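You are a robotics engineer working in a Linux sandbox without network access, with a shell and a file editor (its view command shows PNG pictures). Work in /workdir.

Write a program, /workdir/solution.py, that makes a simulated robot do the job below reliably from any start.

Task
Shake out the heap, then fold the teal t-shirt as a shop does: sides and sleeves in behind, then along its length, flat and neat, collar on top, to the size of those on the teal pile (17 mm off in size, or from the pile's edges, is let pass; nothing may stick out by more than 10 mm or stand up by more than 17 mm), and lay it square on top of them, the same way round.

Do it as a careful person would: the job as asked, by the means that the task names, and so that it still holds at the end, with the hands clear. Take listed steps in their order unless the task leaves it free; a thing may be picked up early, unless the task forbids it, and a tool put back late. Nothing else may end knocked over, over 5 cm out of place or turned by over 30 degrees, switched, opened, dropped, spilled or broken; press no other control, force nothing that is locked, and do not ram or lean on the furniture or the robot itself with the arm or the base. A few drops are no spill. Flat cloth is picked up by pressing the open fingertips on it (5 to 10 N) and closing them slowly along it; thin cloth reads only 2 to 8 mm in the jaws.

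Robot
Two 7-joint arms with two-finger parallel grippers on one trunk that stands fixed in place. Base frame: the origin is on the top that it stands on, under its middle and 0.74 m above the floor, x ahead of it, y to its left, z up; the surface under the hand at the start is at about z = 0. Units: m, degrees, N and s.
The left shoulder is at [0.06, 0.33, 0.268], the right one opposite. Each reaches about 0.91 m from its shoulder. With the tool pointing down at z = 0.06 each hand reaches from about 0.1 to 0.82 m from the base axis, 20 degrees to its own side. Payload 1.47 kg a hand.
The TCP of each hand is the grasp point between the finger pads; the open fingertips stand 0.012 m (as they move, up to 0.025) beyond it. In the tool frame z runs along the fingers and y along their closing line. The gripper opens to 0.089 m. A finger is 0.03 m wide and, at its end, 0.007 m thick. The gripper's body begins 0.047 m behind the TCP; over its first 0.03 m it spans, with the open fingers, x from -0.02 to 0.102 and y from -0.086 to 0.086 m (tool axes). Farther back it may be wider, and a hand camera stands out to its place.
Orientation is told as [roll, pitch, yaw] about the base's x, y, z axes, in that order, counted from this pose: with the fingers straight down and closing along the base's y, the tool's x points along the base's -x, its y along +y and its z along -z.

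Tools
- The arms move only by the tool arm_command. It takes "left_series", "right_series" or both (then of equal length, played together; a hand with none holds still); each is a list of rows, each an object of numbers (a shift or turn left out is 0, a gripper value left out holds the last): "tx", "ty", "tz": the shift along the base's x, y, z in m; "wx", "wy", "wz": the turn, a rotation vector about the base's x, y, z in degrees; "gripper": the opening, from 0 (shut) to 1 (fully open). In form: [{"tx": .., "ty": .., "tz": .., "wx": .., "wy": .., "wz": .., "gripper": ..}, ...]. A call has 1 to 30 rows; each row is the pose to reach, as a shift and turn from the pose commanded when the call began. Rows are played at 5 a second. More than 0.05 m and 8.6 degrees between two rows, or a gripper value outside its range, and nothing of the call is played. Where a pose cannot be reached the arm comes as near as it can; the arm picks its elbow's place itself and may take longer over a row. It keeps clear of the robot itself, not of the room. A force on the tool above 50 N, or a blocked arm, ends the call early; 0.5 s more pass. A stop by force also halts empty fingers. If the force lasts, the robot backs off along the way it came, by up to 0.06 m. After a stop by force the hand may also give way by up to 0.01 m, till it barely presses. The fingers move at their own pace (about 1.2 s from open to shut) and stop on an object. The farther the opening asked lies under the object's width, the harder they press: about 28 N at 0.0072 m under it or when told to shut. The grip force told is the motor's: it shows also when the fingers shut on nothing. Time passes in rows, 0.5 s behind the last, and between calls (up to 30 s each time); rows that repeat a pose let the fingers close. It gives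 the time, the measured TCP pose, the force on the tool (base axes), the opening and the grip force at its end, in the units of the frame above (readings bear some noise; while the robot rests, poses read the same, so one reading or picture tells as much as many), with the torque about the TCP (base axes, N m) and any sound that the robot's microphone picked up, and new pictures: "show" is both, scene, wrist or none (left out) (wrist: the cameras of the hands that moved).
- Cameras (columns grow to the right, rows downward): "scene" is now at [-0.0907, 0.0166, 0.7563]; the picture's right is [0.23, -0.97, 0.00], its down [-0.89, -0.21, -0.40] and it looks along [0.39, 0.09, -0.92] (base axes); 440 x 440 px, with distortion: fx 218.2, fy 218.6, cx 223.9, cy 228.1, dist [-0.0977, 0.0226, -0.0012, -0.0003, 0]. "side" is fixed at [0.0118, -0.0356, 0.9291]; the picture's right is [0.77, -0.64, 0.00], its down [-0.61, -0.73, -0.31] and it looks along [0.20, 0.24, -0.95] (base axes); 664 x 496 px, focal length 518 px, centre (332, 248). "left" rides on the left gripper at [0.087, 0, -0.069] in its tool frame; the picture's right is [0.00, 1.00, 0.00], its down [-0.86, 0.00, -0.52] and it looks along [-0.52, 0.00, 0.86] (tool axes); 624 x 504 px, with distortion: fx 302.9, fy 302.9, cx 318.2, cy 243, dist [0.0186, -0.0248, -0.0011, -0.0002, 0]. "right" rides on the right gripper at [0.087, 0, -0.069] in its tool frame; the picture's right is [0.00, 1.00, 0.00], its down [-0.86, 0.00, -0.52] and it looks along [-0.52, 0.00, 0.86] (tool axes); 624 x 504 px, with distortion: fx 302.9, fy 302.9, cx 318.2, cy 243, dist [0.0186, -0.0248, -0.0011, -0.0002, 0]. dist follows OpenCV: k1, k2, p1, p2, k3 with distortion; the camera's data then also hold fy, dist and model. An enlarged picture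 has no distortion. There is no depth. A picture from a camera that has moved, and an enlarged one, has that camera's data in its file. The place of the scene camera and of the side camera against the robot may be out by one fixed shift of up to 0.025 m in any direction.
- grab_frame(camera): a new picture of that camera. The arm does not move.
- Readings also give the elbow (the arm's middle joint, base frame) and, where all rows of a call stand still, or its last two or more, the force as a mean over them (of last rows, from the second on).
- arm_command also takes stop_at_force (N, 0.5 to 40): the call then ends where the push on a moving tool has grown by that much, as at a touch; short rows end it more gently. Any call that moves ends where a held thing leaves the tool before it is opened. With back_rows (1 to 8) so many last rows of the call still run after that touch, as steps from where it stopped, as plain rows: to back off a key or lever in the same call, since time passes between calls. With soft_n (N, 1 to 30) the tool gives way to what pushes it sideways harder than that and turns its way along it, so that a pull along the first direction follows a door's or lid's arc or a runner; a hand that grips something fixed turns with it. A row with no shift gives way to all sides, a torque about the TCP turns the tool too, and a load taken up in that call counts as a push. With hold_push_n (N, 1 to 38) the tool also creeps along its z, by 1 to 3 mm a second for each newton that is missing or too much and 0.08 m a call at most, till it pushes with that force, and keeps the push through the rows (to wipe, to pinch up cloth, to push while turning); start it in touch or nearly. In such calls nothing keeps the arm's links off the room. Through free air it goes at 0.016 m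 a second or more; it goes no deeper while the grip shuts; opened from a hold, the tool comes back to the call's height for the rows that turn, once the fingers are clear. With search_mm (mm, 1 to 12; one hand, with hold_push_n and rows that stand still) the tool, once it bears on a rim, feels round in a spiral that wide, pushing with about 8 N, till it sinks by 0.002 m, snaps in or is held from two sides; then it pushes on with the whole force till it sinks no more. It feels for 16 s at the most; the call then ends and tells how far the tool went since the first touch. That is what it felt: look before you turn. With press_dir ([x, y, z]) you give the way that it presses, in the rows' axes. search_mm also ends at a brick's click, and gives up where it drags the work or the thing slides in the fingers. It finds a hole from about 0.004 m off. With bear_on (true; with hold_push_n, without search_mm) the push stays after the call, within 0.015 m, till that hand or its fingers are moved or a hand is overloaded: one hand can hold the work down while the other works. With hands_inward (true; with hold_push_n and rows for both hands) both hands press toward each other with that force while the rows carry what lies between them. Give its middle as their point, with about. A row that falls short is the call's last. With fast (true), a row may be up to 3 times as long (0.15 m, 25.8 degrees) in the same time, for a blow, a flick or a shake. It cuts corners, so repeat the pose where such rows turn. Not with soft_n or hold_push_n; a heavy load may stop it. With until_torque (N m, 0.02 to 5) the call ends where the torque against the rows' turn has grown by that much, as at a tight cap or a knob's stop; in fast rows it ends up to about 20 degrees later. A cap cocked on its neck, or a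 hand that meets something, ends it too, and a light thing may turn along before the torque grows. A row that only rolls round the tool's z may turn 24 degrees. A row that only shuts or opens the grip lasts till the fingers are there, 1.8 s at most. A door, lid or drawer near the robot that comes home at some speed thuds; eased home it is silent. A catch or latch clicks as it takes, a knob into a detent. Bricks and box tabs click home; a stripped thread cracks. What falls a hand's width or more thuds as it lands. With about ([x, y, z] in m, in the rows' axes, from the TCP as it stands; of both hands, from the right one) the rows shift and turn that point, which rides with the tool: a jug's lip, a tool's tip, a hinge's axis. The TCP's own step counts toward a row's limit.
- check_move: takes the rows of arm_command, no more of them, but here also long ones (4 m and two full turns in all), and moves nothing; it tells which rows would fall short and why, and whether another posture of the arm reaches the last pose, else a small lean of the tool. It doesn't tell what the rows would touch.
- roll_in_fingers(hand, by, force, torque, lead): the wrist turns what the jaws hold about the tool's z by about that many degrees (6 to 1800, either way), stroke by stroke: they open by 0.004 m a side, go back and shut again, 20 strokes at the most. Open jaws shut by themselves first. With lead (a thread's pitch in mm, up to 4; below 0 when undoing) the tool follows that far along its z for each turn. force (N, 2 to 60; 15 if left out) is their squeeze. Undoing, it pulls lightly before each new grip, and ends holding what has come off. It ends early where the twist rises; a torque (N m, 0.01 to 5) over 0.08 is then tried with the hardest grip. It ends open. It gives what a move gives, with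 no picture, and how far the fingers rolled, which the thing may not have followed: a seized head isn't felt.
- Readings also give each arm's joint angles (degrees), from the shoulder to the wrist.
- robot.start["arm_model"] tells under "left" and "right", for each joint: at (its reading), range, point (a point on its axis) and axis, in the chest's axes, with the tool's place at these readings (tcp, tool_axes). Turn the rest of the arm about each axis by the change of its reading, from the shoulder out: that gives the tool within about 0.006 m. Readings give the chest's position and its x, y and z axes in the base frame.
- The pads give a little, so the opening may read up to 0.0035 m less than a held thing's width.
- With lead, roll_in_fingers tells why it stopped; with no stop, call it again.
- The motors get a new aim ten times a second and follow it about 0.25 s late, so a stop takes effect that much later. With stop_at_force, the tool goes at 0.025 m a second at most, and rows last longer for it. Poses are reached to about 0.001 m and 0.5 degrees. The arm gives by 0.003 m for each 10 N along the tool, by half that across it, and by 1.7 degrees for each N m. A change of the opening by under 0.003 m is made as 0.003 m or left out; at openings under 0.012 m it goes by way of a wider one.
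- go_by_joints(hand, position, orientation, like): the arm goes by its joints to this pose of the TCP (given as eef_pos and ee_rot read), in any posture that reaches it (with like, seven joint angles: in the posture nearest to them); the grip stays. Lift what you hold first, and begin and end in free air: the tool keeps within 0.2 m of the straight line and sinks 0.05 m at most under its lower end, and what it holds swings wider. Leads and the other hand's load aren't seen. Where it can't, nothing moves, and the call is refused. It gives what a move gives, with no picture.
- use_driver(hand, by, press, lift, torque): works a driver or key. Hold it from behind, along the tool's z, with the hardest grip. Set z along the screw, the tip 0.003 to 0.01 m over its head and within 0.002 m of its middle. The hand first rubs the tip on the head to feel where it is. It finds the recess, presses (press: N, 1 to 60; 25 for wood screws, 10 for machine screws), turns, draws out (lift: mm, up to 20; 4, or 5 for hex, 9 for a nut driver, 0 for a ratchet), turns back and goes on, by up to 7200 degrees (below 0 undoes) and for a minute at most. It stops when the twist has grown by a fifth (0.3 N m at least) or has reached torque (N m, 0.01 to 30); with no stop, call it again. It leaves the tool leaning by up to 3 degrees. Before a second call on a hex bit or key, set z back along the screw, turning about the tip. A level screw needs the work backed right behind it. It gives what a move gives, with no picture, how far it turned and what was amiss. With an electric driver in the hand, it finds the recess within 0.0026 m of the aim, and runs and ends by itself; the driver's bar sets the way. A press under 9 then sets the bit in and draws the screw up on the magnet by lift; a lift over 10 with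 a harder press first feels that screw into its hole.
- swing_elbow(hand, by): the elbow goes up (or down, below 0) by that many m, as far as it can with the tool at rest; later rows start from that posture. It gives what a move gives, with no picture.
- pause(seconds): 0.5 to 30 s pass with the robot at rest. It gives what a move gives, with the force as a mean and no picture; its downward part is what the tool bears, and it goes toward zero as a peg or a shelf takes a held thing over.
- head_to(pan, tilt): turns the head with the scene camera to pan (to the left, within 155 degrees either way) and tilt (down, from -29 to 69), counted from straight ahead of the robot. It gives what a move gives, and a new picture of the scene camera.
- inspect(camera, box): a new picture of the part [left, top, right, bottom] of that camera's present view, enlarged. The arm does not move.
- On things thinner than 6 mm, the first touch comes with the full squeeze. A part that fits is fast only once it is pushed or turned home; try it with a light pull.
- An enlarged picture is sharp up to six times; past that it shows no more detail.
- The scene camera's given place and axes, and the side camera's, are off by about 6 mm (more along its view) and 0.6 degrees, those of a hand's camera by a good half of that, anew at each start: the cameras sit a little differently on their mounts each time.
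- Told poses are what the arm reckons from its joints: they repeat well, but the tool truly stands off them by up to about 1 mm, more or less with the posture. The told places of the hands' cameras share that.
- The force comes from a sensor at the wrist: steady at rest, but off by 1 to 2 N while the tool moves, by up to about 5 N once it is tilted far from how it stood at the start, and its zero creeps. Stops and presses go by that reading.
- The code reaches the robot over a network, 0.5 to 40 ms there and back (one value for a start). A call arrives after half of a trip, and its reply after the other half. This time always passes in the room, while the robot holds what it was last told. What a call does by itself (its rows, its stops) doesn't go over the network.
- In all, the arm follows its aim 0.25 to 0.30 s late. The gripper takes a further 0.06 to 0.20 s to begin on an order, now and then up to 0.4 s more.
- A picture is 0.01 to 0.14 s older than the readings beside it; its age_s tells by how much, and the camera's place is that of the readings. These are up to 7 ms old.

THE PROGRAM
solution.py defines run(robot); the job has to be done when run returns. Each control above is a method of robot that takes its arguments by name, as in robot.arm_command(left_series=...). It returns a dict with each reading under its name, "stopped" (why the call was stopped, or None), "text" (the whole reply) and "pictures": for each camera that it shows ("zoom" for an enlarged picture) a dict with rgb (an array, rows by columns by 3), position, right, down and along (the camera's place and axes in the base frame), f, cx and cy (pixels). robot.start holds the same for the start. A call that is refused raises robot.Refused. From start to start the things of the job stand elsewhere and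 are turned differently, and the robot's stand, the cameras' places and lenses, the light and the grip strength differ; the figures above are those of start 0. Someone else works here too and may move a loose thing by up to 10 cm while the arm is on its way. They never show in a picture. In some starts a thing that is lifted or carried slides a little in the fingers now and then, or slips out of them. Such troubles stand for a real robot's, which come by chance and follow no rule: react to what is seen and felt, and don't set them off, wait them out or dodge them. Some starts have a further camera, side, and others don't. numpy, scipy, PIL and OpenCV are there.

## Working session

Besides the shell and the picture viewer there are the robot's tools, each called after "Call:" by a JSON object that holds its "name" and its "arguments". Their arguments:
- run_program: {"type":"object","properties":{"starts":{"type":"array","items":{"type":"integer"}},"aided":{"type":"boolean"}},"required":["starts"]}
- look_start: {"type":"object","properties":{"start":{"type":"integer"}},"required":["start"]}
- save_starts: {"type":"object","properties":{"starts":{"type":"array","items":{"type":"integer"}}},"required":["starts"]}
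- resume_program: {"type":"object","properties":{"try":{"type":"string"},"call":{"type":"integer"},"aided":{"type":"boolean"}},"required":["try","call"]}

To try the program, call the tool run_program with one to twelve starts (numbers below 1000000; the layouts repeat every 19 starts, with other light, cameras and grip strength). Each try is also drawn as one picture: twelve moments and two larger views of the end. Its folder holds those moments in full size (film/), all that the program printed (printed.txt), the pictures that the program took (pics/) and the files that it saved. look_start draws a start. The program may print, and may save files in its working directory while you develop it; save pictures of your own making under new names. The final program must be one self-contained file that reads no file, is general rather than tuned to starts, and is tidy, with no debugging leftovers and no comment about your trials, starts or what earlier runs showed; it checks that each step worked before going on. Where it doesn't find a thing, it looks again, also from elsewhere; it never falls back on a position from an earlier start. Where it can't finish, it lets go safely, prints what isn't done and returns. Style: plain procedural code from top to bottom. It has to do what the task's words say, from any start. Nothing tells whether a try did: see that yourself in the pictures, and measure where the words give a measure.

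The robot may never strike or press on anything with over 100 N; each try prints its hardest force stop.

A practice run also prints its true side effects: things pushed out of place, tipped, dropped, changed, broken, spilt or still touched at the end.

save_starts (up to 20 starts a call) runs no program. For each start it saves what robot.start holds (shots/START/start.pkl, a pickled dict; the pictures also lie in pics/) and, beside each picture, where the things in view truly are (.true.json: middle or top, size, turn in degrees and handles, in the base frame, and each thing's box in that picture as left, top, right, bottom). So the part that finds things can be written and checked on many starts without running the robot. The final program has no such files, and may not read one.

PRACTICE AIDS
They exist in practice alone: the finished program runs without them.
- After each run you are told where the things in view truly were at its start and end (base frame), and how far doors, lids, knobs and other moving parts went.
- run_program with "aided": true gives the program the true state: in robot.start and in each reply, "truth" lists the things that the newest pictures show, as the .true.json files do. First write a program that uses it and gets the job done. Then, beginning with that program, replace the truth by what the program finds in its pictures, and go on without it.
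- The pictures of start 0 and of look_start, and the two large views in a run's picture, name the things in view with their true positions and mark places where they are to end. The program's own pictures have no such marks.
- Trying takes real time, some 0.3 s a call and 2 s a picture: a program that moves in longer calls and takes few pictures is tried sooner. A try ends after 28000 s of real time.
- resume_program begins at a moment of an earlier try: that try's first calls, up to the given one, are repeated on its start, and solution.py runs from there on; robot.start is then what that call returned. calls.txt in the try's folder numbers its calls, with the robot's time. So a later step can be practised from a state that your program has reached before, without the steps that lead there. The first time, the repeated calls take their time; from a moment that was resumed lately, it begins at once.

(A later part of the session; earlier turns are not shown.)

```bash
cd /workdir; sed -n 1,300p src/d_job.py
```

```text
# ---------------------------------------------------------------- looking about
def picture(robot, camera):
    reply = robot.grab_frame(camera=camera)
    truth(reply)  #dbg
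    return reply['pictures'][camera]


def look_from_above(robot, points, height, hands=HANDS):
    h, V = viewpoint(points, height, hands)
    travel(robot, {h: V, OTHER[h]: resting(OTHER[h])} if len(hands) == 2 else {h: V}, FULL)
    return h, picture(robot, h)


def turn_head(robot, target):
    d = np.asarray(target) - S['head']
    reply = robot.head_to(pan=float(angle(d)), tilt=float(min(np.degrees(np.arctan2(-d[2], norm(d[:2]))), 66.0)))
    return take_reading(reply)['pictures']['scene']


def on_table(p):
    """How far places lie inside the table's edges."""
    return np.min([offset - p @ normal for normal, offset, _ in S['edges']] + [0.95 - norm(p - [0.06, 0.0])], 0)


def off_pile(p):
    """How far places lie outside the pile."""
    if not S.get('pile'):
        return np.ones(np.shape(p)[:-1])
    pile = S['pile']
    return np.maximum(np.abs((p - pile['centre']) @ pile['up']) - pile['length'] / 2,
                      np.abs((p - pile['centre']) @ left_of(pile['up'])) - pile['width'] / 2)


def clearance(p):
    """How far places lie from all that the spread shirt has to keep off."""
    cells = np.clip(np.round((p - ROOM[0, 0]) / 0.01).astype(int), 0, len(ROOM) - 1)
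    gaps = [offset - p @ normal - (0.035 if wall else 0.0) for normal, offset, wall in S['edges']]
    gaps += [norm(p - base) - 0.1 for base in BASE.values()] + [norm(p - [0.02, 0.0]) - 0.11]
    return np.min(gaps + [off_pile(p) - 0.02, S['clutter'][cells[..., 1], cells[..., 0]] - 0.02], 0)


def teal_patches(pic, G, z):
    return patches(opened((sample(pic, tealness(pic), G, z) > 0.06) & (on_table(G) > -0.06) & (off_pile(G) > 0.012), 3), G)


def head_search(robot):
    """Rough place of the loose shirt, from the head."""
    travel(robot, {h: resting(h) for h in HANDS}, FULL)
    for a in (0, 50, -50):
        pic = turn_head(robot, np.r_[0.4 * unit(a), 0])
        found = patches((sample(pic, tealness(pic), ROOM, 0.02) > 0.06) & (on_table(ROOM) > -0.05) & (off_pile(ROOM) > 0.05), ROOM)
        if found:
            return widened(found[0], 0.04)
    raise Spoilt('the shirt is nowhere to be seen')


def widened(o, by):
    return o + by * normed(o - middle(o))


def see_shirt(robot, name='', z=0.003):
    """A picture of the whole shirt from above, and its outline."""
    if S['seen'] is None:
        for attempt in range(4):
            _, pic = look_from_above(robot, S['shirt'], np.clip(0.3 + 0.45 * np.ptp(S['shirt'], axis=0).max(), 0.4, 0.53))
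            G = grid(middle(S['shirt']), 0.45, 0.002)
            found = teal_patches(pic, G, z)
            if not found:
                S['shirt'] = head_search(robot)
                continue
            o = found[0]
            keep(name, pic, o, z)  #dbg
            cut = filled(o, G) & grown(sample(pic, past_fingers(pic), G, z) < 0.5, 3)
            S['shirt'], S['seen'] = np.vstack([o] + [ring(p, 0.06) for p in G[cut][::10]]), (pic, o)
            if not cut.any() or attempt > 1:
                break
    if S['seen'] is None:
        raise Spoilt('the shirt is nowhere to be seen')
    return S['seen']


def relief(robot, centre, low, high, name=''):
    """Two pictures from above a place, a grid over it and the heights there."""
    h, V = viewpoint(ring(centre, 0.16), low + 0.35, sway=0.035)
    aside = np.r_[0.035 * unit(V[3] + 90), 0, 0, 0, 0]
    if norm((V + aside - S['aim'][h])[:2]) > norm((V - aside - S['aim'][h])[:2]):
        aside = -aside
    travel(robot, {h: V + aside, OTHER[h]: resting(OTHER[h])}, FULL)
    pics = [picture(robot, h)]
    glide(robot, {h: S['aim'][h] - 2 * aside}, {h: S['aim'][h] - 2 * aside})
    pics.append(picture(robot, h))
    G = grid(centre, 0.18, 0.001)
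    H = heights(pics, G, low - 0.006, high)
    keep_relief(name, pics, G, H, low)  #dbg
    return pics, G, H


def pile_in(pic, near, top):
    """The pile's place, direction and size, if it shows in this picture."""
    G = grid(near, 0.4, 0.002)
    for o in patches(opened((sample(pic, tealness(pic), G, top - 0.01) > 0.06) & (on_table(G) > -0.06), 3), G, 0.025):
        pose = print_pose(pic, o, top)
        if pose and area(o) < 0.06 and area(o) > 0.85 * np.prod(cv2.minAreaRect(o.astype(np.float32))[1]):
            disc, up = pose
            up = up * np.sign(extent(o, disc, up, 0.05) - extent(o, disc, -up, 0.05))
            back, front = extent(o, disc, -up, 0.05), ((o - disc) @ up).max()
            width = sum(extent(o, disc, side * left_of(up), 0.05) for side in (1, -1))
            return dict(centre=disc + (front - back) / 2 * up, up=up, length=front + back + 0.005, width=width + 0.003, top=top, disc=disc)


def find_pile(robot, guesses, unseen):
    """Looks at the likely places, then at the parts of the table not yet seen, till the pile is found."""
    guesses = list(guesses)
    for _ in range(6):
        target = guesses.pop(0) if guesses else ROOM[np.unravel_index(blur(unseen, 9).argmax(), unseen.shape)]
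        _, pic = look_from_above(robot, ring(target, 0.16), 0.42)
        view = top_view(pic, past_fingers(pic) & past_robot(pic))
        unseen = unseen & ~view['seen'] & (norm(ROOM - target) > 0.1)
        save('search', pic['rgb'][::2, ::2, ::-1])  #dbg
        pile = pile_in(pic, target, S['top'])
        if pile:
            log('pile', {k: np.round(v, 3).tolist() for k, v in pile.items()}, round(angle(pile['up']), 1))  #dbg
            return pile
        guesses += [middle(o) for o in patches(view['teal'] & (on_table(ROOM) > 0), ROOM, 0.008)
                    if min(norm(middle(o) - p) for p in [target] + guesses) > 0.05 and norm(middle(o) - middle(S['shirt'])) > 0.15]
    raise Spoilt('the pile is nowhere to be seen')


def survey(robot):
    """Finds the table's edges, the heap, the pile and the other things."""
    pics = robot.start['pictures']
    S['head'] = np.array(pics['scene']['position'])
    heads = [pics['scene']] + [turn_head(robot, np.r_[0.3 * unit(a), 0]) for a in (65, -40)]
    heads = [top_view(pic, past_robot(pic)) for pic in heads]
    hands = [top_view(pics[h], past_robot(pics[h]) & past_fingers(pics[h])) for h in HANDS]
    S['edges'] = table_edges(heads, hands, np.array([0.25, 0.1]))
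    inside = on_table(ROOM) > 0
    teal = patches(heads[0]['teal'] & inside, ROOM, 0.0015) or patches(np.any([v['teal'] for v in heads + hands], 0) & inside, ROOM, 0.0015)
    if not teal:
        raise Spoilt('no teal cloth is to be seen')
    prints = [np.sum(filled(o, ROOM) & ~heads[0]['teal']) > 25 for o in teal]
    loose = int(np.argmin(prints))
    S['shirt'] = ring(middle(teal[loose]), 0.16)
    seen = np.any([v['seen'] for v in heads + hands], 0)
    wood = np.median(heads[0]['warm'][heads[0]['seen'] & inside])
    clutter = opened(np.any([v['seen'] & (v['warm'] > wood + 0.6) for v in heads], 0) & (on_table(ROOM) > 0.04), 4)
    S['clutter'] = cv2.distanceTransform((~clutter).astype(np.uint8), cv2.DIST_L2, 5) * 0.01
    log('shirt', [np.round(middle(o), 2) for o in teal], prints, clutter.sum(), ROOM[clutter].mean(0) if clutter.any() else '')  #dbg
    for h in HANDS[::-1]:
        jump(robot, h, resting(h))
    S['top'] = 0.04
    unseen = (on_table(ROOM) > 0.08) & ~seen & (np.min([norm(ROOM - p) for p in (*BASE.values(), [0, 0])], 0) > 0.14)
    pile = find_pile(robot, [middle(o) for k, o in enumerate(teal) if k != loose and area(o) > 0.015], unseen)
    pics, G, H = relief(robot, pile['centre'], 0.0, 0.09, 'pile')
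    S['top'] = float(np.median(H[norm(G - pile['centre']) < 0.07]))
    S['pile'] = pile_in(pics[0], pile['centre'], S['top']) or pile
    log('pile', {k: np.round(v, 3).tolist() for k, v in S['pile'].items()}, round(angle(S['pile']['up']), 1))  #dbg


# ---------------------------------------------------------------- shaking out
BODY_WIDTH, BODY_LENGTH, SHOULDER_LENGTH = 0.32, 0.43, 0.406       # the last is taken 0.09 m beside the middle
FOOTPRINT = np.array([(s, side * t) for side in (1, -1) for s, t in
                      ((-0.225, 0.0), (-0.225, 0.08), (-0.225, 0.16), (-0.08, 0.16), (0.03, 0.21), (0.13, 0.24), (0.215, 0.06))])
HIGH = 0.37
# Places along the spread shirt and heights of the hands as they lay it by its sleeves, and by its hem.
BY_SLEEVES = ((-0.1, 0.355), (-0.2, 0.35), (-0.18, 0.30), (-0.075, 0.18), (0.045, 0.04), (0.11, 0.006))
BY_HEM = ((-0.17, 0.08), (-0.05, 0.3), (0.08, 0.45), (0.23, 0.445), (0.19, 0.40), (0.06, 0.25), (-0.1, 0.06), (-0.2, 0.006))


def footprint(centre, e):
    return centre + FOOTPRINT[:, :1] * e + FOOTPRINT[:, 1:] * left_of(e)


def working_room(centre, e, sign):
    """How much room (below 0) the hands lack to lay the shirt out at this place and make its folds there."""
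    d = left_of(e)
    def room(*folds):
        ways = [arc((centre + s0 * e + t0 * d, centre + s1 * e + t1 * d, along, 0.01), 3, 0.5, 0, 0) for s0, t0, s1, t1, along in folds]
        return max(share_out(ways, keep=15)[0], -0.02)
    needed = [room(*[(-0.21, t, 0.17, t, d) for t in (0.068, -0.068)]) + 0.008, carrying_way(centre - 0.02 * e, e, 0.22)[0] + 0.016]
    for half, stroke in ((0.245, BY_SLEEVES[1::2]), (0.145, BY_HEM[3::2])):
        needed += [min(slack(h, V), norm(V[:2] - BASE[h]) - 0.14) for s, z in stroke for h, V in holding(centre + s * e, sign * e, half, z).items()]
    log('   place', np.round(centre, 2), round(angle(e)), np.round(needed, 3)) if P.get('v') else 0  #dbg
    return min(min(needed) - 0.016, 0)


def work_place(sign):
    """Middle and direction for the spread shirt, its collar away from (1) or toward (-1) the robot."""
    if sign not in S['places']:
        C = ROOM[on_table(ROOM) > 0.15]
        options = []
        for a in np.arange(-40.0, 21.0, 10.0):
            e = sign * unit(a)
            reach = np.array([norm(C + s * e + side * 0.07 * unit(a + 90) - BASE[h]) for s in (-0.225, 0.215) for h, side in zip(HANDS, (1, -1))])
            clear = clearance(footprint(C[:, None], e)).min(1)
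            score = np.minimum(clear, 0.015) + 0.2 * np.minimum(reach.min(0) - 0.3, 0) - 0.1 * np.maximum(reach.max(0), 0.72) - 4e-4 * abs(a)
            for _ in range(5):
                k = np.argmax(score + 0.01 * clear - 0.02 * reach.max(0))
                options.append((score[k], C[k], e))
                score[norm(C - C[k]) < 0.018 * (a != 0) + 0.002] = -1
        best = None
        for bound, centre, e in sorted(options, key=lambda option: -option[0]):
            if best is None or bound > best[0] + 0.003:
                score = bound + working_room(centre, e, sign)
                best = (score, centre, e) if best is None or score > best[0] else best
        log('work place', sign, np.round(best[1], 3), round(angle(best[2])), round(best[0], 3))  #dbg
        S['places'][sign] = best[1:]
    return S['places'][sign]


def shaking_place():
    """Where the shirt is held up: over the work place, and turned so that the head sees one of its faces."""
    centre, ahead = work_place(1)
    view = angle(centre - S['head'][:2])
    return centre - 0.02 * ahead, unit(np.clip(angle(ahead), view - 25, view + 25))


def end_of(o, tip, toward):
    """A place to pinch at a tip of the cloth, and the way inward from it."""
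    q = o[norm(o - tip) < 0.035].mean(0)
    inward = normed(toward - q)
    return q + 0.006 * inward, inward


SPINS = (0.0, 30.0, -30.0, 60.0, -60.0)


def end_stance(q, inward):
    return np.array([[q[0], q[1], 0.002, angle(inward), 0, 0]])


def pinch_ends(robot, ends):
    """Takes two ends of the cloth at once, if there is room for that."""
    options = [share_out([end_stance(*end) for end in ends], spins=SPINS, orders=[order]) for order in (HANDS, HANDS[::-1])]
    room, ways = max(((min(room, room_along(lifting({h: V[0] for h, V in ways.items()})[0]) + 0.012), ways) for room, ways in options), key=lambda option: option[0])
    log('both ends: room', round(room, 3), {h: np.round(V[0], 2).tolist() for h, V in ways.items()})  #dbg
    if room > 0.012:
        pinch(robot, {h: V[0] for h, V in ways.items()}, {h: inward for h, (_, inward) in zip(ways, ends)}, 0.03, push=6.0)
    return room > 0.012


def draw_out(robot, ends):
    """Takes one end with one hand and draws the cloth out in a line, then takes the end that trails with the other."""
    centre, ahead = work_place(1)
    options = []
    for (h, side), (end, other) in itertools.product(zip(HANDS, (1, -1)), (ends, ends[::-1])):
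        V, room, _ = (best[0] for best in postures(h, end_stance(*end), 1, SPINS))
        u = unit(angle(end[0] - other[0]) + np.arange(-40.0, 41.0, 5.0))
        goals, tails = other[0] + 0.5 * u, other[0] + 0.18 * u
        rooms = np.min([clearance(other[0] + k * u) + 0.08 - 0.2 * k for k in (0.25, 0.4, 0.5)]
                       + [0.72 - norm(tails - BASE[OTHER[h]]), 0.65 - norm(goals - BASE[h]), norm(goals - BASE[h]) - 0.3, 0.1 * side * u[:, 1]], 0)
        k = np.argmax(np.minimum(rooms, 0.04) + 0.03 * u @ u[8])
        options.append((min(room, rooms[k]), h, V[0], end[1], [(goals[k], 0.06)]))
        across = side * left_of(ahead)
        options.append((min(room, 0.01) - 1e-3 * norm(end[0] - BASE[h]), h, V[0], end[1],
                        [(end[0], 0.3), (centre - 0.15 * across, 0.38), (centre - 0.02 * across, 0.25), (centre + 0.24 * across, 0.06)]))
    room, h, V, inward, way = max(options, key=lambda option: option[0])
    goal, second = way[-1][0], OTHER[h]
    log('draw', h, np.round(goal, 3), round(room, 3), len(way))  #dbg
    if room < 0:
        raise Spoilt('the shirt is out of reach')
    travel(robot, {h: raised(V, HOVER), second: resting(second)}, 0.03)
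    pinch(robot, {h: V}, {h: inward}, 0.03, push=5.5)
    cam = V[3] if len(way) == 1 else np.clip(V[3], -60, 60)
    glide(robot, {h: raised(V, 0.035) - np.r_[0.03 * inward, 0, 0, 0, 0]}, *[{h: free_stance(h, p, z, cam)} for p, z in way])
    behind = goal + (0.3 if len(way) == 1 else 0.4) * normed((V[:2] if len(way) == 1 else way[-2][0]) - goal)
    _, pic = look_from_above(robot, ring(behind, 0.17), 0.42, [second])
    found = teal_patches(pic, grid(behind, 0.4, 0.002), 0.003)
    if not found or opening(h) < 0.001:
        raise Halt('the shirt slipped from the hand')
    o = found[0]
    keep('dragged', pic, o, 0.003)  #dbg
    q, inward = end_of(o, o[norm(o - goal).argmax()], goal)
    V, rooms, costs = postures(second, end_stance(q, inward), 25, SPINS)
    rooms = np.minimum(rooms, apart(limbs(second, V[:, 0])[0], limbs(h, S['aim'][h])[0]))
    if rooms.max() < 0.005:
        raise Halt('the trailing end is out of reach')
    pinch(robot, {second: V[np.argmax(rooms - costs), 0]}, {second: inward}, 0.03, push=5.5)


def take_heap(robot):
    """Takes the two ends of the cloth that lie farthest apart."""
    _, o = see_shirt(robot, 'heap')
    spans = norm(o[:, None] - o[None])
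    ends = [end_of(o, o[k], middle(o)) for k in np.unravel_index(spans.argmax(), spans.shape)]
    if not pinch_ends(robot, ends):
        draw_out(robot, ends)


def take_sleeves(robot, o, m, e):
    """Takes both sleeves of a shirt that lies roughly open."""
    ends = [end_of(o, o[((o - m) @ (side * left_of(e) + 0.3 * e)).argmax()], m + 0.3 * e) for side in (1, -1)]
    if not pinch_ends(robot, ends):
        draw_out(robot, ends)


def holding(centre, ahead, half, z, cams=(None, None)):
    return {h: free_stance(h, centre + side * half * left_of(ahead), z, cam) for h, side, cam in zip(HANDS, (1, -1), cams)}
```

```bash
cd /workdir; sed -n 300,600p src/d_job.py; cat dev/dry.sh dev/logs.sh mk.sh
```

```text
    return {h: free_stance(h, centre + side * half * left_of(ahead), z, cam) for h, side, cam in zip(HANDS, (1, -1), cams)}


def lifting(grips):
    """Legs that bring both hands from their grips to holding the shirt up, their half distance and their cameras' directions there."""
    centre, ahead = shaking_place()
    turn = wrap(angle(left_of(ahead)) - angle(grips['left'] - grips['right']))
    cams = []
    for h, side in zip(HANDS, (1, -1)):
        az = angle(centre + side * 0.2 * left_of(ahead) - BASE[h])
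        cams.append(az + np.clip(grips[h][3] + turn - az, -100, 100))
    half = np.clip(norm(grips['left'][:2] - grips['right'][:2]) / 2, 0.12, 0.19)
    return [{h: raised(grips[h], 0.05) for h in HANDS}] + [holding(centre, ahead, half, z, cams) for z in (0.25, HIGH)], half, cams


def front_shows(pic, centre, ahead, z):
    """Whether the print hangs down on the side of the held shirt that faces the head."""
    G = grid([0.0, 0.1], 0.2, 0.002)
    P = np.dstack([centre + G[..., :1] * left_of(ahead), z - G[..., 1]])
    teal, red = (sample(pic, image, P[..., :2], P[..., 2]) for image in (tealness(pic), pic['rgb'][..., 0]))
    save('hang', sample(pic, pic['rgb'], P[..., :2], P[..., 2])[..., ::-1])  #dbg
    found = patches(opened(teal > 0.025, 5), G)
    if not found:
        return False
    o = found[0]
    top = np.mean([o[np.argmin(o[:, 1] + 3 * np.abs(o[:, 0] - t)), 1] for t in (-0.1, 0.1)])
    inside = filled(cv2.convexHull(o.astype(np.float32))[:, 0], G) & (np.abs(G[..., 0]) < 0.1) & (G[..., 1] < top + 0.15)
    below = print_mask(teal, red, inside) & (G[..., 1] > top + 0.055)
    log('hang top', round(top, 3), 'print', below.sum())  #dbg
    return below.sum() > 40


def shake_and_lay(robot):
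    """Holds the shirt up by its sleeves, shakes it and lays it face down. Returns the direction of its collar."""
    centre, ahead = shaking_place()
    legs, half, cams = lifting(S['aim'])
    glide(robot, *legs)
    z = HIGH
    slackened = force('right') - force('left')
    pull = 0.0
    while half < 0.29 and pull < 1.6:
        half += 0.02 if pull < 0.5 else 0.01
        glide(robot, holding(centre, ahead, half, z, cams))
        pull = (force('right') - force('left') - slackened)[:2] @ left_of(ahead) / 2
    log('stretch', round(half, 3), round(pull, 1))  #dbg
    if pull < 1.0:
        raise Halt('the shirt is not held by both hands')
    half -= 0.006
    top = holding(centre, ahead, half, z, cams)
    low = {h: V + np.r_[0.02 * ahead, -0.07, 0, 0, 0] for h, V in top.items()}
    glide(robot, low, top, low, top, step=0.14, turn=24, fast=True)
    sign = -1 if front_shows(turn_head(robot, np.r_[centre, z - 0.15]), centre, ahead, z) else 1
    centre, e = work_place(sign)
    cams = [cam + wrap(angle(sign * e) - angle(ahead)) for cam in cams]
    glide(robot, *[holding(centre + s * e, sign * e, half, height, cams) for s, height in BY_SLEEVES], step=0.04)
    tell('laid')  #dbg
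    grip(robot, HANDS, 0.03)
    S['shirt'], S['seen'] = footprint(centre + 0.05 * e, e)[[0, 1, 2, 4, 5, 7, 8, 9, 11, 12]], None
    return e


def spread(robot):
    take_heap(robot)
    S['e'] = shake_and_lay(robot)


def lay_by_hem(robot):
    """Lifts the shirt by the corners of its hem, so that the collar falls open, and lays it out."""
    pic, o = see_shirt(robot, 'first')
    sign = 1 if S['e'] @ work_place(1)[1] > 0 else -1
    across = sign * left_of(S['e'])
    corners = [o[(o @ (side * 0.8 * across - S['e'])).argmax()] for side in (1, -1)]
    across = normed(corners[0] - corners[1])
    inward = -sign * left_of(across)
    log('hem', round(norm(corners[0] - corners[1]), 3), np.round(corners, 3).tolist(), 'area', round(area(o), 4))  #dbg
    if abs(norm(corners[0] - corners[1]) - BODY_WIDTH) > 0.05:
        raise Spoilt('the hem does not lie open')
    spots = [corner + P['hem_in'] * inward - side * 0.02 * across for corner, side in zip(corners, (1, -1))]
    room, ways = share_out([np.array([[*q, 0.002, angle(across), 0, 0]]) for q in spots], orders=[HANDS], spins=(0.0, 15.0, -15.0))
    log('hem room', round(room, 3), {h: np.round(V[0], 3).tolist() for h, V in ways.items()})  #dbg
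    if room < 0:
        raise Spoilt('the hem is out of reach')
    pinch(robot, {h: V[0] for h, V in ways.items()}, {h: inward for h in HANDS}, 0.026, push=5.5)
    centre, e = work_place(sign)
    half = norm(spots[0] - spots[1]) / 2
    cams = [S['aim'][h][3] + wrap(angle(e) - angle(inward)) for h in HANDS]
    glide(robot, {h: raised(V, 0.03) for h, V in S['aim'].items()},
          *[holding(centre + s * e, sign * e, half + P['taut'] * (k > 1), z, cams) for k, (s, z) in enumerate(BY_HEM)], step=P['speed'])
    tell('laid')  #dbg
    clear = {h: V - np.r_[0.015 * e, 0, 0, 0, 0] for h, V in S['aim'].items()}
    glide(robot, dict(S['aim'], gap=0.02, rows=3), dict(clear, rows=2), {h: raised(V, 0.05) for h, V in clear.items()})
    S['shirt'], S['seen'], S['e'] = footprint(centre, e), None, e


# ---------------------------------------------------------------- folding
def arc(fold, count, rise, scoop, tip):
    """Stances that take an edge over. The fingers lean toward the way they go at first, and trail at the end."""
    p, q, along, z = fold
    k = np.linspace(0, 1, count)[:, None]
    u, r = normed(q - p), norm(q - p) / 2
    return np.c_[p + u * r * (1 - np.cos(np.pi * k)), 0.001 + (z - 0.001) * k + rise * r * np.sin(np.pi * k),
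                 np.full(count, angle(along)), u * (scoop - (scoop + tip) * k)]


def turn_over(robot, folds, gap=0.03, push=7.0, rise=0.45, scoop=0.0, tip=0.0, wipe=0.025):
    """Takes one or two edges over, each (from, to, the edge's direction, height to let go at). Tells whether there was room."""
    ways = [arc(fold, 5, rise, scoop, tip) for fold in folds]
    room, ways = share_out([np.vstack([V, V[-1] + np.r_[wipe * normed(V[-1, :2] - V[0, :2]), 0, 0, 0, 0]]) for V in ways])
    log('turn over: room', round(room, 3), {h: (np.round(V[0], 3).tolist(), np.round(V[-1], 3).tolist()) for h, V in ways.items()})  #dbg
    if room < 0.002 * len(folds):
        return False
    onward = {h: normed(q - p) for h, (p, q, _, _) in zip(ways, folds)}
    pinch(robot, {h: V[0] for h, V in ways.items()}, onward, gap, push)
    count = int(max(norm(q - p) for p, q, _, _ in folds) / 0.02) + 4
    rows = {h: np.c_[arc(fold, count, rise, 0, 0)[:, :3], np.linspace(V[0, 3:], V[-1, 3:], count)] for fold, (h, V) in zip(folds, ways.items())}
    legs = [{h: V[i] for h, V in rows.items()} for i in range(1, count)]
    while legs:
        try:
            legs = glide(robot, *legs)
        except Slip as slip:
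            legs = slip.args[0][1:]
    tell('over', list(ways))  #dbg
    end = {h: raised(V[-1], 0.01 * np.sin(np.radians(tip))) for h, V in rows.items()}
    wiped = {h: V + np.r_[wipe * onward[h], 0, 0, 0, 0] for h, V in end.items()}
    glide(robot, dict(end, gap=0.02, rows=3), dict(wiped, rows=2), {h: raised(V, 0.05) for h, V in wiped.items()})
    return True


def fold_side(robot, o, m, e, out, line):
    """Folds all that lies farther out than a line along the body onto the back."""
    def over(s, t, z, onward=0.0):
        return m + s * e + t * out, m + (s + onward) * e + (2 * line - t) * out, e, z
    for attempt in range(4):
        s, t = (o - m) @ e, (o - m) @ out
        log('side', round(line, 3), np.round([extent(o, m + k * e, out) - line for k in (0.02, 0.07, 0.13, 0.2, 0.26, 0.32, 0.36)], 3), round(t.max() - line, 3))  #dbg
        if t.max() < line + 0.035:
            return o
        k = np.argmax(t - 0.3 * np.abs(s - 0.32) * (attempt == 0))
        near = norm(o - o[k]) < 0.02
        sleeve = s[near].mean(), t[near].mean() - P['side_in']
        corner = 0.02 - extent(o, m + (t[s < 0.05].max() - 0.025) * out, -e)
        both = [over(*sleeve, 0.012), over(corner, extent(o, m + corner * e, out) - 0.006, 0.008)]
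        if attempt or P['one'] or not turn_over(robot, both, **P['side']):
            if not turn_over(robot, [over(*sleeve, 0.012, P['slant'] * 2 * (sleeve[1] - line) * (attempt == 0))], **P['side']):
                raise Spoilt('a side is out of reach')
        _, o = see_shirt(robot, 'side', z=0.004)
    raise Spoilt('a side stays out')


def fold_sides(robot):
    pic, o = see_shirt(robot, 'open')
    m, e, width = body_frame(o, S['e'])
    d = left_of(e)
    lengths = [extent(o, m + side * 0.09 * d, e) for side in (1, -1)]
    sleeves = [((o - m) @ (side * d)).max() for side in (1, -1)]
    log('open', round(angle(e)), np.round(m, 3), 'width', round(width, 3), 'lengths', np.round(lengths, 3), round(((o - m) @ e).max(), 3), 'sleeves', np.round(sleeves, 3), 'area', round(area(o), 4))  #dbg
    if abs(width - BODY_WIDTH) > 0.025 or min(lengths) < SHOULDER_LENGTH - 0.05:
        raise Spoilt('the shirt does not lie open')
    if sum(map(area, printed(pic, o, 0.003))) > 0.002:
        raise Spoilt('the shirt lies face up')
    target = S['pile']['width']
    o = fold_side(robot, o, m, e, d, target / 2)
    folded = np.mean([extent(o, m + s * e, d) for s in (0.03, 0.12, 0.22, 0.3, 0.35)])
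    fold_side(robot, o, m, e, -d, target / 2 + np.clip(target / 2 - folded, -0.008, 0.008))
    S['e'] = e


def fold_length(robot):
    _, o = see_shirt(robot, 'strip', z=0.004)
    e = unit(straightest(o, angle(S['e']), 15, both=False))
    d = left_of(e)
    c = middle(o)
    c = c + np.mean([extent(o, c + s * e, d) - extent(o, c + s * e, -d) for s in (-0.15, -0.05, 0.05, 0.14)]) / 2 * d
    widths = [extent(o, c + s * e, d) + extent(o, c + s * e, -d) for s in (-0.17, -0.08, 0.0, 0.08, 0.15)]
    top = ((o - c) @ e).max()
    log('strip widths', np.round(widths, 3), 'length', round(top + extent(o, c, -e, 0.07), 3))  #dbg
    if np.abs(np.array(widths) - S['pile']['width']).max() > 0.06 or top + extent(o, c, -e, 0.07) < BODY_LENGTH - 0.06:
        raise Spoilt('the sides are not folded in evenly')
    line = top - S['pile']['length']
    def over(t):
        s = 0.004 - extent(o, c + t * d, -e, 0.015)
        return c + s * e + t * d, c + (2 * line - s - P['len_c']) * e + t * d, d, 0.016
    if not (not P['one_len'] and turn_over(robot, [over(0.068), over(-0.068)], **P['len']) or turn_over(robot, [over(0.0)], **P['len'])):
        raise Spoilt('the hem is out of reach')
    S['shirt'], S['e'] = widened(o[(o - c) @ e > line], 0.02), e


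# ---------------------------------------------------------------- onto the pile
def packet(o, e):
    """Middle of the fold, direction to the collar, length and width of the folded shirt."""
    e = unit(straightest(o, angle(e), 25))
    d, c = left_of(e), middle(o)
    c = c - (extent(o, c, -e, 0.06) - 0.04) * e
    sides = extent(o, c, d, 0.025), extent(o, c, -d, 0.025)
    fold = c - 0.04 * e + (sides[0] - sides[1]) / 2 * d
    return fold, e, ((o - fold) @ e).max(), np.ptp(o @ d)


LIFT = np.array([(0, 0), (0.06, 0.2), (0.35, 0.62), (0.65, 0.98), (0.65, 1.25)])      # way and height, in lengths of the folded shirt
LAY = np.array([(1.02, 1.25), (1, 1), (0.8, 0.8), (0.62, 0.6), (0.45, 0.42), (0.3, 0.27), (0.15, 0.12), (0, 0)])


def carrying_way(fold, e, length):
    """The room, the hand and its stances for taking the folded shirt from its fold to the pile."""
    pile = S['pile']
    up = pile['up']
    goal = pile['centre'] - (length / 2 - P['bite']) * up
    options = []
    for h, side in itertools.product(HANDS, (1, -1)):
        lift = stance(h, fold + 0.002 * e, 0.001, angle(side * left_of(e))) + np.c_[LIFT[:, :1] * length * e, LIFT[:, 1] * length, np.zeros((len(LIFT), 3))]
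        end = stance(h, goal, pile['top'] + 0.01, angle(-side * left_of(up)))
        tipping = np.clip(1.15 - 1.3 * LAY[:, :1], 0, 1) * P['tip'] * up
        for lean in (0, 7, -7, 14, -14, 21, -21):
            if options and max(option[0] for option in options) > 0.013 - 1e-4 * abs(lean):
                break
            leaning = np.clip(2.0 - 2.5 * LAY[:, :1], 0, 1) * lean * left_of(up)
            lay = end + np.c_[LAY[:, :1] * (length - 0.01) * up, LAY[:, 1] * (length - 0.015), np.zeros(len(LAY)), tipping + leaning]
            way = np.vstack([lift, round_base(h, lift[-1], lay[0], np.linspace(0, 1, 9)[1:-1]), lay])
            options.append((min(slack(h, way).min(), 0.015) - 1e-4 * abs(lean) - 1e-5 * abs(end[3] - lift[0, 3]), h, way))
    return max(options, key=lambda option: option[0])


def carry(robot):
    """Lifts the folded shirt by the middle of its fold and lays it on the pile, collar first, which turns it face up."""
    _, o = see_shirt(robot, 'packet', z=0.012)
    fold, e, length, width = packet(o, S['e'])
    log('packet', round(length, 3), round(width, 3), 'fill', round(area(o) / length / width, 3), round(angle(e), 1))  #dbg
    if abs(length - S['pile']['length']) > 0.05 or abs(width - S['pile']['width']) > 0.06:
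        raise Spoilt('the folded shirt is not of the pile\'s size')
    relief(robot, middle(o), 0.0, 0.07, 'packet')  #dbg
    S['pile'] = find_pile(robot, [S['pile']['centre']], on_table(ROOM) > 0.08)
    up = S['pile']['up']
    room, h, way = carrying_way(fold, e, length)
    log('carry', h, round(room, 3), np.round(way[0], 3).tolist(), np.round(way[-1], 3).tolist())  #dbg
    travel(robot, {h: raised(way[0], HOVER), OTHER[h]: resting(OTHER[h])}, P['cgap'])
    pinch(robot, {h: way[0]}, {h: e}, P['cgap'], push=6.5, least=0.003)
    glide(robot, *[{h: V} for V in way[1:-len(LAY)]], step=0.035, turn=7.0)
    glide(robot, *[{h: V} for V in way[-len(LAY):]], step=0.03)
    tell('down', [h])  #dbg
    closeup(robot, h, 'down')  #dbg
    end = raised(way[-1], 0.015 * np.sin(np.radians(P['tip'])))
    clear = end + np.r_[-P['cwipe'] * up, 0.004, 0, 0, 0]
    glide(robot, {h: end, 'gap': 0.03, 'rows': 4}, {h: clear, 'rows': 3}, {h: clear + np.r_[-0.005 * up, 0.07, 0, 0, 0]})
    S['packet'] = length, width


def pat(robot, points, z):
    """Presses the cloth down at these places."""
    h = min(HANDS, key=lambda h: norm(points - BASE[h]).max())
    legs = []
    for p in points:
        V = postures(h, np.array([[p[0], p[1], z, angle(p - BASE[h]), 0, 0]]), 1)[0][0][0]
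        legs += [{h: raised(V, 0.06)}, {h: raised(V, 0.02)}, {h: V, 'rows': 2}, {h: raised(V, 0.06)}]
    travel(robot, {h: raised(legs[0][h], 0.02)}, 0.02)
    glide(robot, *legs)


def neaten(robot):
    pile = S['pile']
    up, d = pile['up'], left_of(pile['up'])
    pics, G, H = relief(robot, pile['centre'], pile['top'], pile['top'] + 0.07, 'piled')
    pat(robot, np.array([pile['centre'] + a * up + b * k * d for a, k in ((0.065, 1), (0.0, -1), (-0.07, 1)) for b in (-0.055, 0, 0.055)]), pile['top'] + 0.004)
    pics, G, H = relief(robot, pile['centre'], pile['top'], pile['top'] + 0.07, 'patted')


def work(robot):
    S.update(aim={}, model=robot.start['arm_model'], chest=robot.start['chest position'], edges=[], seen=None, places={})
    take_reading(robot.start, HANDS)
    survey(robot)
    steps = [spread, lay_by_hem, fold_sides, fold_length, carry, neaten]
    k = failures = 0
    while k < len(steps) and failures < P['tries']:
        try:
            log('==', steps[k].__name__, S['last']['time'])  #dbg
            steps[k](robot)
            k += 1
        except (Halt, Spoilt) as why:
            log('!!', type(why).__name__, str(why)[:80])  #dbg
            failures += 1
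            S['seen'] = None
            if isinstance(why, Halt):
                let_go(robot)
            else:
                k = 0
    travel(robot, {h: resting(h) for h in HANDS}, FULL)
f() { python3 dev/fake.py $1 $2 2>&1 | grep "${G:-turn over\|!!\|Error\|File\|ROOM\|^end\|room\|^work place\|^carry\|cpu}" | sed 's/q\[[^]]*\]//g' | cut -c1-${W:-130} > /tmp/dry$1; }
(f 3 1; f 1 1) & (f 0 -1; f 2 -1); wait; for k in 3 0 1 2; do echo "-- $k"; cat /tmp/dry$k; done
R=$1; shift
for s in "$@"; do echo "--- $s"; grep -v "press\|edge\|^pile\|relief pile \|^shirt\|^pinched\|^over\|elbow\|^      ->\|^laid\|both ends\|^end " runs/${R}_start$s/log.txt | sed 's/np.float64//g' | cut -c1-${W:-170}; done
cat src/a_body.py src/b_motion.py src/c_see.py src/d_job.py src/x_debug.py src/${1:-t}.py > solution.py
```

```bash
cd /workdir; cat dev/fake.py; sh mk.sh; time sh dev/dry.sh
```

```text
"""Stand-in robot with a flat painted world: catches Python errors and shows the planned room for each step."""
import pickle, json, glob, numpy as np, os, sys, cv2, time
from scipy.spatial.transform import Rotation as Rot
sys.path.insert(0,'/workdir/dev'); import geo
DOWN=np.diag([-1.,1,-1]); CELL=0.002; O=np.array([-0.5,-0.7]); N=900
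W=np.stack(np.meshgrid(O[0]+CELL*np.arange(N),O[1]+CELL*np.arange(N)),-1)
def poly(P): return cv2.fillPoly(np.zeros((N,N),'u1'),[np.round((np.array(P)-O)/CELL).astype('i4')],1)>0
NOISE=cv2.GaussianBlur(np.random.RandomState(0).randn(N,N).astype('f4'),(0,0),0.8)*0.1+1
PILE=cv2.imread('/workdir/runs/017_start12/m02_rpile.png')[:,:321,::-1]
class Fake:
    class Refused(Exception): pass
    def __init__(s,k,g):
        s.g=g; s.start=pickle.load(open(f'/workdir/shots/{k}/start.pkl','rb')); s.r=dict(s.start); s.t=0; s.lines=[]; s.calls=0
        for f in glob.glob(f'/workdir/shots/{k}/pics/*.true.json'):
            d=json.load(open(f)); d=d if isinstance(d,list) else d['things']
            for t in d:
                if t['name']=='teal t-shirt': s.tee=t
                if t['name'].startswith('folded') and t['centre'][2]>.02: s.pile=t
        if not hasattr(s,'pile'): s.pile=dict(centre=[0.12,0.52],yaw=-100)
        a,b=np.array(s.tee['own_corners'])[2:,:2]; s.line(a,b,0.02); s.ontop=None
    def line(s,a,b,x=0):
        u=(b-a)/np.linalg.norm(b-a); d=np.array([-u[1],u[0]]); a=a-x*u; b=b+x*u; m=(a+b)/2
        s.mask=poly([a+.02*d,m+.08*d,b+.02*d,b-.02*d,m-.08*d,a-.02*d])
    def shirt(s,m,e,flap):
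        d=np.array([-e[1],e[0]])
        H=[(0,.16),(.26,.162),(.25,.215 if flap else .195),(.33,.25 if flap else .205)]+([] if flap else [(.387,.13),(.432,.05),(.415,0.01)])
        s.mask=poly([m+a*e+b*d for a,b in H]+[m+a*e-b*d for a,b in H[::-1]])
        s.lines=[(m+.228*e+k*.05*d,m+.287*e+k*.16*d) for k in(1,-1)] if flap else []
    def fold(s,p,q):
        u=(q-p)/np.linalg.norm(q-p); c=(p+q)/2; t=(W-c)@u
        M=((W-2*t[...,None]*u-O)/CELL).astype('f4')
        s.mask=(t>0)&(s.mask|(cv2.remap(s.mask.astype('u1'),M[...,0],M[...,1],cv2.INTER_NEAREST)>0))
    def rep(s):
        s.calls+=1; s.r=dict(s.r,time=round(s.t,1),text='',stopped=None)
        for h in('left','right'):
            V=s.g['stance_of'](h,*s.pose(h)); s.r[h+'_elbow']=s.g['limbs'](h,V)[0][11]
        return s.r
    def pose(s,h): return np.array(s.r[h+'_eef_pos']),Rot.from_euler('xyz',s.r[h+'_ee_rot'],degrees=True).as_matrix()@DOWN
    def arm_command(s,fast=False,**kw):
        s.r=dict(s.r); g=s.g; path={}
        for h in('left','right'):
            rows=kw.get(h+'_series'); p,R0=s.pose(h)
            if not rows: path[h]=g['stance_of'](h,p,R0)[None]; continue
            assert len(rows)<=30
            a=np.array([[r.get(k,0) for k in('tx','ty','tz','wx','wy','wz')] for r in rows]); b=np.vstack([np.zeros(6),a]); m=3 if fast else 1
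            assert np.linalg.norm(np.diff(b[:,:3],axis=0),axis=1).max()<=0.05*m,('step',np.linalg.norm(np.diff(b[:,:3],axis=0),axis=1).max())
            R=Rot.from_rotvec(b[:,3:],degrees=True); assert np.degrees((R[1:]*R[:-1].inv()).magnitude()).max()<=8.6*m,'turn'
            path[h]=np.array([g['stance_of'](h,p+a[i,:3],R[i+1].as_matrix()@R0) for i in range(len(a))])
            s.r[h+'_eef_pos']=list(p+a[-1,:3])
            s.r[h+'_ee_rot']=list((R[-1]*Rot.from_euler('xyz',s.r[h+'_ee_rot'],degrees=True)).as_euler('xyz',degrees=True))
            for r in rows:
                if 'gripper' in r: s.r[h+'_finger_gap']=max(r['gripper']*.089,.0035 if s.ontop is None else .005)
            n=len(rows)
        room=[g['slack'](h,path[h]).min() for h in path]+[g['apart'](*(g['limbs'](h,path[h])[0] for h in path)).min()]
        if min(room)<0.003: g['log']('      ROOM',np.round(room,3),s.t,[f.name for f in __import__('traceback').extract_stack()[-7:-2]])
        v=np.subtract(s.r['left_eef_pos'],s.r['right_eef_pos']); T=max(np.linalg.norm(v)-.45,0)*100*(s.r['left_finger_gap']<.01)*(s.r['right_finger_gap']<.01)
        for h,k in(('left',-1),('right',1)):
            s.r[h+'_wrist_force']=k*T*v/np.linalg.norm(v)+[0,0,max(0,.005-path[h][-1,2])*1800]
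        if s.r['left_finger_gap']<.01 or s.r['right_finger_gap']<.01: s.held={h:path[h][-1] for h in path if s.r[h+'_finger_gap']<.01}
        s.t+=n*.2+.5
        return s.rep()
    def go_by_joints(s,hand,position,orientation,like=None):
        s.r=dict(s.r); s.r[hand+'_eef_pos']=position; s.r[hand+'_ee_rot']=orientation; s.t+=3; return s.rep()
    def grab_frame(s,camera):
        g=s.g; p,R=s.pose(camera); A=g['CAMERA_AXES']@R.T; eye=p+R@g['CAMERA']
        v,u=np.indices((504,624)); ray=((u-318)/303)[...,None]*A[0]+((v-243)/303)[...,None]*A[1]+A[2]
        def at(z): return eye[:2]+ray[...,:2]*((z-eye[2])/np.minimum(ray[...,2],-1e-3))[...,None]
        def look(im,z): M=((at(z)-O)/CELL).astype('f4'); return cv2.remap(im.astype('f4'),M[...,0],M[...,1],cv2.INTER_LINEAR)
        tex=np.where(s.mask[...,None],[50,95,110],[160,125,85]).astype('u1')
        for a,b in s.lines: cv2.line(tex,*[tuple(map(int,np.round((x-O)/CELL))) for x in(a,b)],(35,70,80),1)
        rgb=look(tex*NOISE[...,None],0.003)
        up=g['unit'](s.pile['yaw']+90); Q=at(.036)-s.pile['centre'][:2]; a,b=Q@up,Q@g['left_of'](up)
        pile=cv2.remap(PILE,(166-b*1050).astype('f4'),(158-a*1020).astype('f4'),cv2.INTER_LINEAR)
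        rgb=np.where(((abs(a)<.11)&(abs(b)<.09))[...,None],pile,rgb)
        return dict(pictures={camera:dict(rgb=rgb.clip(0,255).astype('u1'),position=eye,right=A[0],down=A[1],along=A[2],f=303.,cx=318.,cy=243.)})
    def head_to(s,**k): return dict(s.rep(),pictures=s.start['pictures'])
def main(k,sign):
    os.makedirs('/tmp/fk%d'%k,exist_ok=True); os.chdir('/tmp/fk%d'%k); os.system('rm -f *')
    g={}; exec(compile(open('/workdir/solution.py').read(),'/workdir/solution.py','exec'),g); F=Fake(k,g); old=dict(g)
    g['vary']=lambda k:g['P'].update(v=1)
    g['front_shows']=lambda *a:sign<0
    g['table_edges']=lambda *a:[(g['unit'](a),o,w) for a,o,w in(((0,.73,True),(180,.08,False),(-90,.46,True)) if F.tee['centre'][0]<.3 else((45,1.05,True),(135,.41,True),(-135,.35,True),(-45,.4,False)))]
    def lay(robot):
        e=old['shake_and_lay'](robot); c=sum(V[:2] for V in F.held.values())/2; F.shirt(c-.28*e,e,True); F.lines=[]; return e
    def hem(robot):
        old['lay_by_hem'](robot); e=g['S']['e']; F.shirt(sum(V[:2] for V in F.held.values())/2-.02*e,e,False)
    def turn(robot,folds,**k):
        ok=old['turn_over'](robot,folds,**k)
        if ok and F.lines: F.shirt(F.m,F.e,False)
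        elif ok: F.fold(*folds[0][:2])
        return ok
    def look(robot,points,height,hands=g['HANDS']):
        if len(hands)==1:
            (V,)=F.held.values(); c=g['middle'](points); F.line(V[:2],V[:2]+(c-V[:2])*1.08)
        return old['look_from_above'](robot,points,height,hands)
    def carry(robot):
        F.ontop=True; old['carry'](robot); F.mask[:]=False
    g.update(lay_by_hem=hem,shake_and_lay=lay,turn_over=turn,look_from_above=look,carry=carry)
    t=time.process_time(); g['run'](F); print(open('log.txt').read(),'calls',F.calls,'cpu',time.process_time()-t)
if __name__=='__main__': main(int(sys.argv[1]),int(sys.argv[2]))
-- 3
work place 1 [0.43 0.  ] 0 -0.063
both ends: room -0.028 {'right': [0.07, -0.01, 0.0, 37.62, -31.68, -24.42], 'left': [0.25, 0.13, 0.0, 36.71, -8.02, -5.98]}
      ROOM [ 0.061 -0.035  0.123] 36.50000000000001 ['work', 'spread', 'lay', 'shake_and_lay', 'glide']
      ROOM [ 0.061 -0.039  0.186] 40.80000000000001 ['work', 'spread', 'lay', 'shake_and_lay', 'glide']
hem room 0.025 {'left': [0.275, 0.138, 0.002, -90.0, 0.0, 0.0], 'right': [0.275, -0.138, 0.002, 90.0, -0.0, -10.0]}
      ROOM [ 0.015 -0.004  0.041] 60.800000000000026 ['run', 'work', 'hem', 'lay_by_hem', 'glide']
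      ROOM [ 0.02  -0.002  0.056] 70.20000000000003 ['run', 'work', 'hem', 'lay_by_hem', 'glide']
   travel room 0.001 2
      ROOM [ 0.032 -0.005  0.056] 72.10000000000004 ['see_shirt', 'look', 'look_from_above', 'travel', 'glide']
turn over: room 0.025 {'left': ([0.533, 0.198, 0.001, 0.0, 0.0, 0.0], [0.533, -0.041, 0.012, 0.0, 0.0, 0.0]), 'right': ([0.231, 0.
turn over: room 0.025 {'right': ([0.533, -0.196, 0.001, 0.0, 0.0, 0.0], [0.533, 0.034, 0.012, 0.0, 0.0, 0.0]), 'left': ([0.23, -0.
turn over: room -0.0 {'left': ([0.215, 0.067, 0.001, 90.0, 6.0, -20.0], [0.595, 0.067, 0.016, 90.0, -0.0, -20.0]), 'right': ([0.21
turn over: room 0.025 {'right': ([0.215, -0.001, 0.001, 90.0, 6.0, 0.0], [0.595, -0.001, 0.016, 90.0, 0.0, 0.0])}
carry left 0.002 [0.398, -0.001, 0.001, -90.0, 0.0, 0.0] [-0.019, 0.515, 0.046, 86.112, 33.496, -23.325]
      ROOM [-0.004  0.048  0.287] 147.5 ['run', 'work', 'carry', 'carry', 'glide']
end t 178.4 | l [0.377, 0.513, 0.225] F0.0 gap 0.089  | r [0.425, -0.349, 0.225] F0.0 gap 0.089 
 calls 75 cpu 9.127261315999998
-- 0
work place 1 [0.43 0.  ] 0 -0.063
both ends: room -0.029 {'right': [0.07, -0.01, 0.0, 37.81, -31.6, -24.52], 'left': [0.24, 0.13, 0.0, 38.28, -7.85, -6.19]}
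      ROOM [ 0.061 -0.034  0.123] 33.900000000000006 ['work', 'spread', 'lay', 'shake_and_lay', 'glide']
      ROOM [ 0.061 -0.039  0.187] 38.2 ['work', 'spread', 'lay', 'shake_and_lay', 'glide']
work place -1 [ 0.4  -0.06] 140 -0.087
      ROOM [-0.001 -0.     0.256] 43.30000000000001 ['work', 'spread', 'lay', 'shake_and_lay', 'glide']
   travel room -0.005 2
      ROOM [ 0.063 -0.01   0.147] 51.40000000000001 ['see_shirt', 'look', 'look_from_above', 'travel', 'glide']
hem room 0.025 {'left': [0.607, -0.056, 0.002, 50.194, 0.0, 0.0], 'right': [0.432, -0.265, 0.002, 50.194, 0.0, 0.0]}
      ROOM [ 0.005 -0.013  0.03 ] 59.40000000000001 ['run', 'work', 'hem', 'lay_by_hem', 'glide']
turn over: room 0.025 {'left': ([0.195, -0.146, 0.001, -40.0, 0.0, 0.0], [0.348, 0.036, 0.012, -40.0, 0.0, 0.0]), 'right': ([0.454
turn over: room 0.025 {'left': ([0.449, 0.157, 0.001, -40.0, 0.0, -0.0], [0.298, -0.023, 0.012, -40.0, 0.0, 0.0]), 'right': ([0.65
turn over: room -0.234 {'right': ([0.522, -0.25, 0.001, 50.0, -4.596, 3.857], [0.233, -0.007, 0.016, 50.0, 0.0, 0.0]), 'left': ([0
turn over: room 0.025 {'right': ([0.566, -0.198, 0.001, 50.0, -4.596, 3.857], [0.277, 0.045, 0.016, 50.0, 0.0, 0.0])}
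      ROOM [ 0.12   0.056 -0.009] 104.49999999999999 ['work', 'fold_length', 'turn', 'turn_over', 'glide']
carry left 0.011 [0.427, -0.081, 0.001, 50.0, 0.0, 0.0] [0.012, 0.537, 0.046, 81.089, 32.409, -19.253]
end t 168.1 | l [0.377, 0.513, 0.225] F0.0 gap 0.089  | r [0.425, -0.349, 0.225] F0.0 gap 0.089 
 calls 72 cpu 11.638658638
-- 1
work place 1 [0.49 0.28] -30 -0.071
both ends: room 0.018 {'left': [0.38, 0.32, 0.0, -20.62, 0.0, 0.0], 'right': [0.58, 0.25, 0.0, 39.8, 23.05, 19.2]}
hem room 0.025 {'left': [0.422, 0.476, 0.002, 60.345, 0.0, 0.0], 'right': [0.286, 0.237, 0.002, 60.345, 0.0, 0.0]}
turn over: room -0.377 {'left': ([0.678, 0.399, 0.001, -30.0, 0.0, -0.0], [0.56, 0.196, 0.012, -30.0, 0.0, 0.0]), 'right': ([0.394
turn over: room 0.025 {'left': ([0.678, 0.399, 0.001, -30.0, 0.0, -0.0], [0.589, 0.18, 0.012, -30.0, 0.0, 0.0])}
turn over: room -0.003 {'left': ([0.481, 0.058, 0.001, -30.0, 0.0, 0.0], [0.591, 0.248, 0.012, -30.0, 0.0, 0.0]), 'right': ([0.242
turn over: room 0.025 {'left': ([0.481, 0.058, 0.001, -30.0, 0.0, 0.0], [0.618, 0.233, 0.012, -30.0, 0.0, 0.0])}
!! Spoilt the sides are not folded in evenly
end t 86.6 | l [0.377, 0.513, 0.225] F0.0 gap 0.089  | r [0.425, -0.349, 0.225] F0.0 gap 0.089 
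 calls 43 cpu 3.526968556
-- 2
work place 1 [0.49 0.28] -30 -0.071
both ends: room 0.018 {'left': [0.38, 0.32, 0.0, -20.44, 0.0, 0.0], 'right': [0.59, 0.24, 0.0, 39.97, 22.99, 19.27]}
work place -1 [0.47 0.31] 150 -0.071
hem room 0.025 {'left': [0.674, 0.355, 0.002, 60.701, 0.0, 0.0], 'right': [0.537, 0.112, 0.002, 60.701, 0.0, 0.0]}
      ROOM [-0.014  0.03   0.013] 43.7 ['run', 'work', 'hem', 'lay_by_hem', 'glide']
turn over: room -0.239 {'left': ([0.282, 0.191, 0.001, -30.0, 0.0, 0.0], [0.4, 0.394, 0.012, -30.0, 0.0, 0.0]), 'right': ([0.566, 
turn over: room 0.025 {'left': ([0.282, 0.191, 0.001, -30.0, -8.66, 5.0], [0.371, 0.41, 0.012, -30.0, 0.0, 0.0])}
turn over: room -0.396 {'left': ([0.479, 0.532, 0.001, -30.0, 0.0, -0.0], [0.369, 0.342, 0.012, -30.0, 0.0, 0.0]), 'right': ([0.71
turn over: room 0.025 {'left': ([0.479, 0.532, 0.001, -30.0, 0.0, -0.0], [0.343, 0.357, 0.012, -30.0, 0.0, 0.0])}
!! Spoilt the sides are not folded in evenly
end t 83.8 | l [0.377, 0.513, 0.225] F0.0 gap 0.089  | r [0.425, -0.349, 0.225] F0.0 gap 0.089 
 calls 43 cpu 3.547071429
real	0m16.899s
user	0m28.524s
sys	0m1.905s
```

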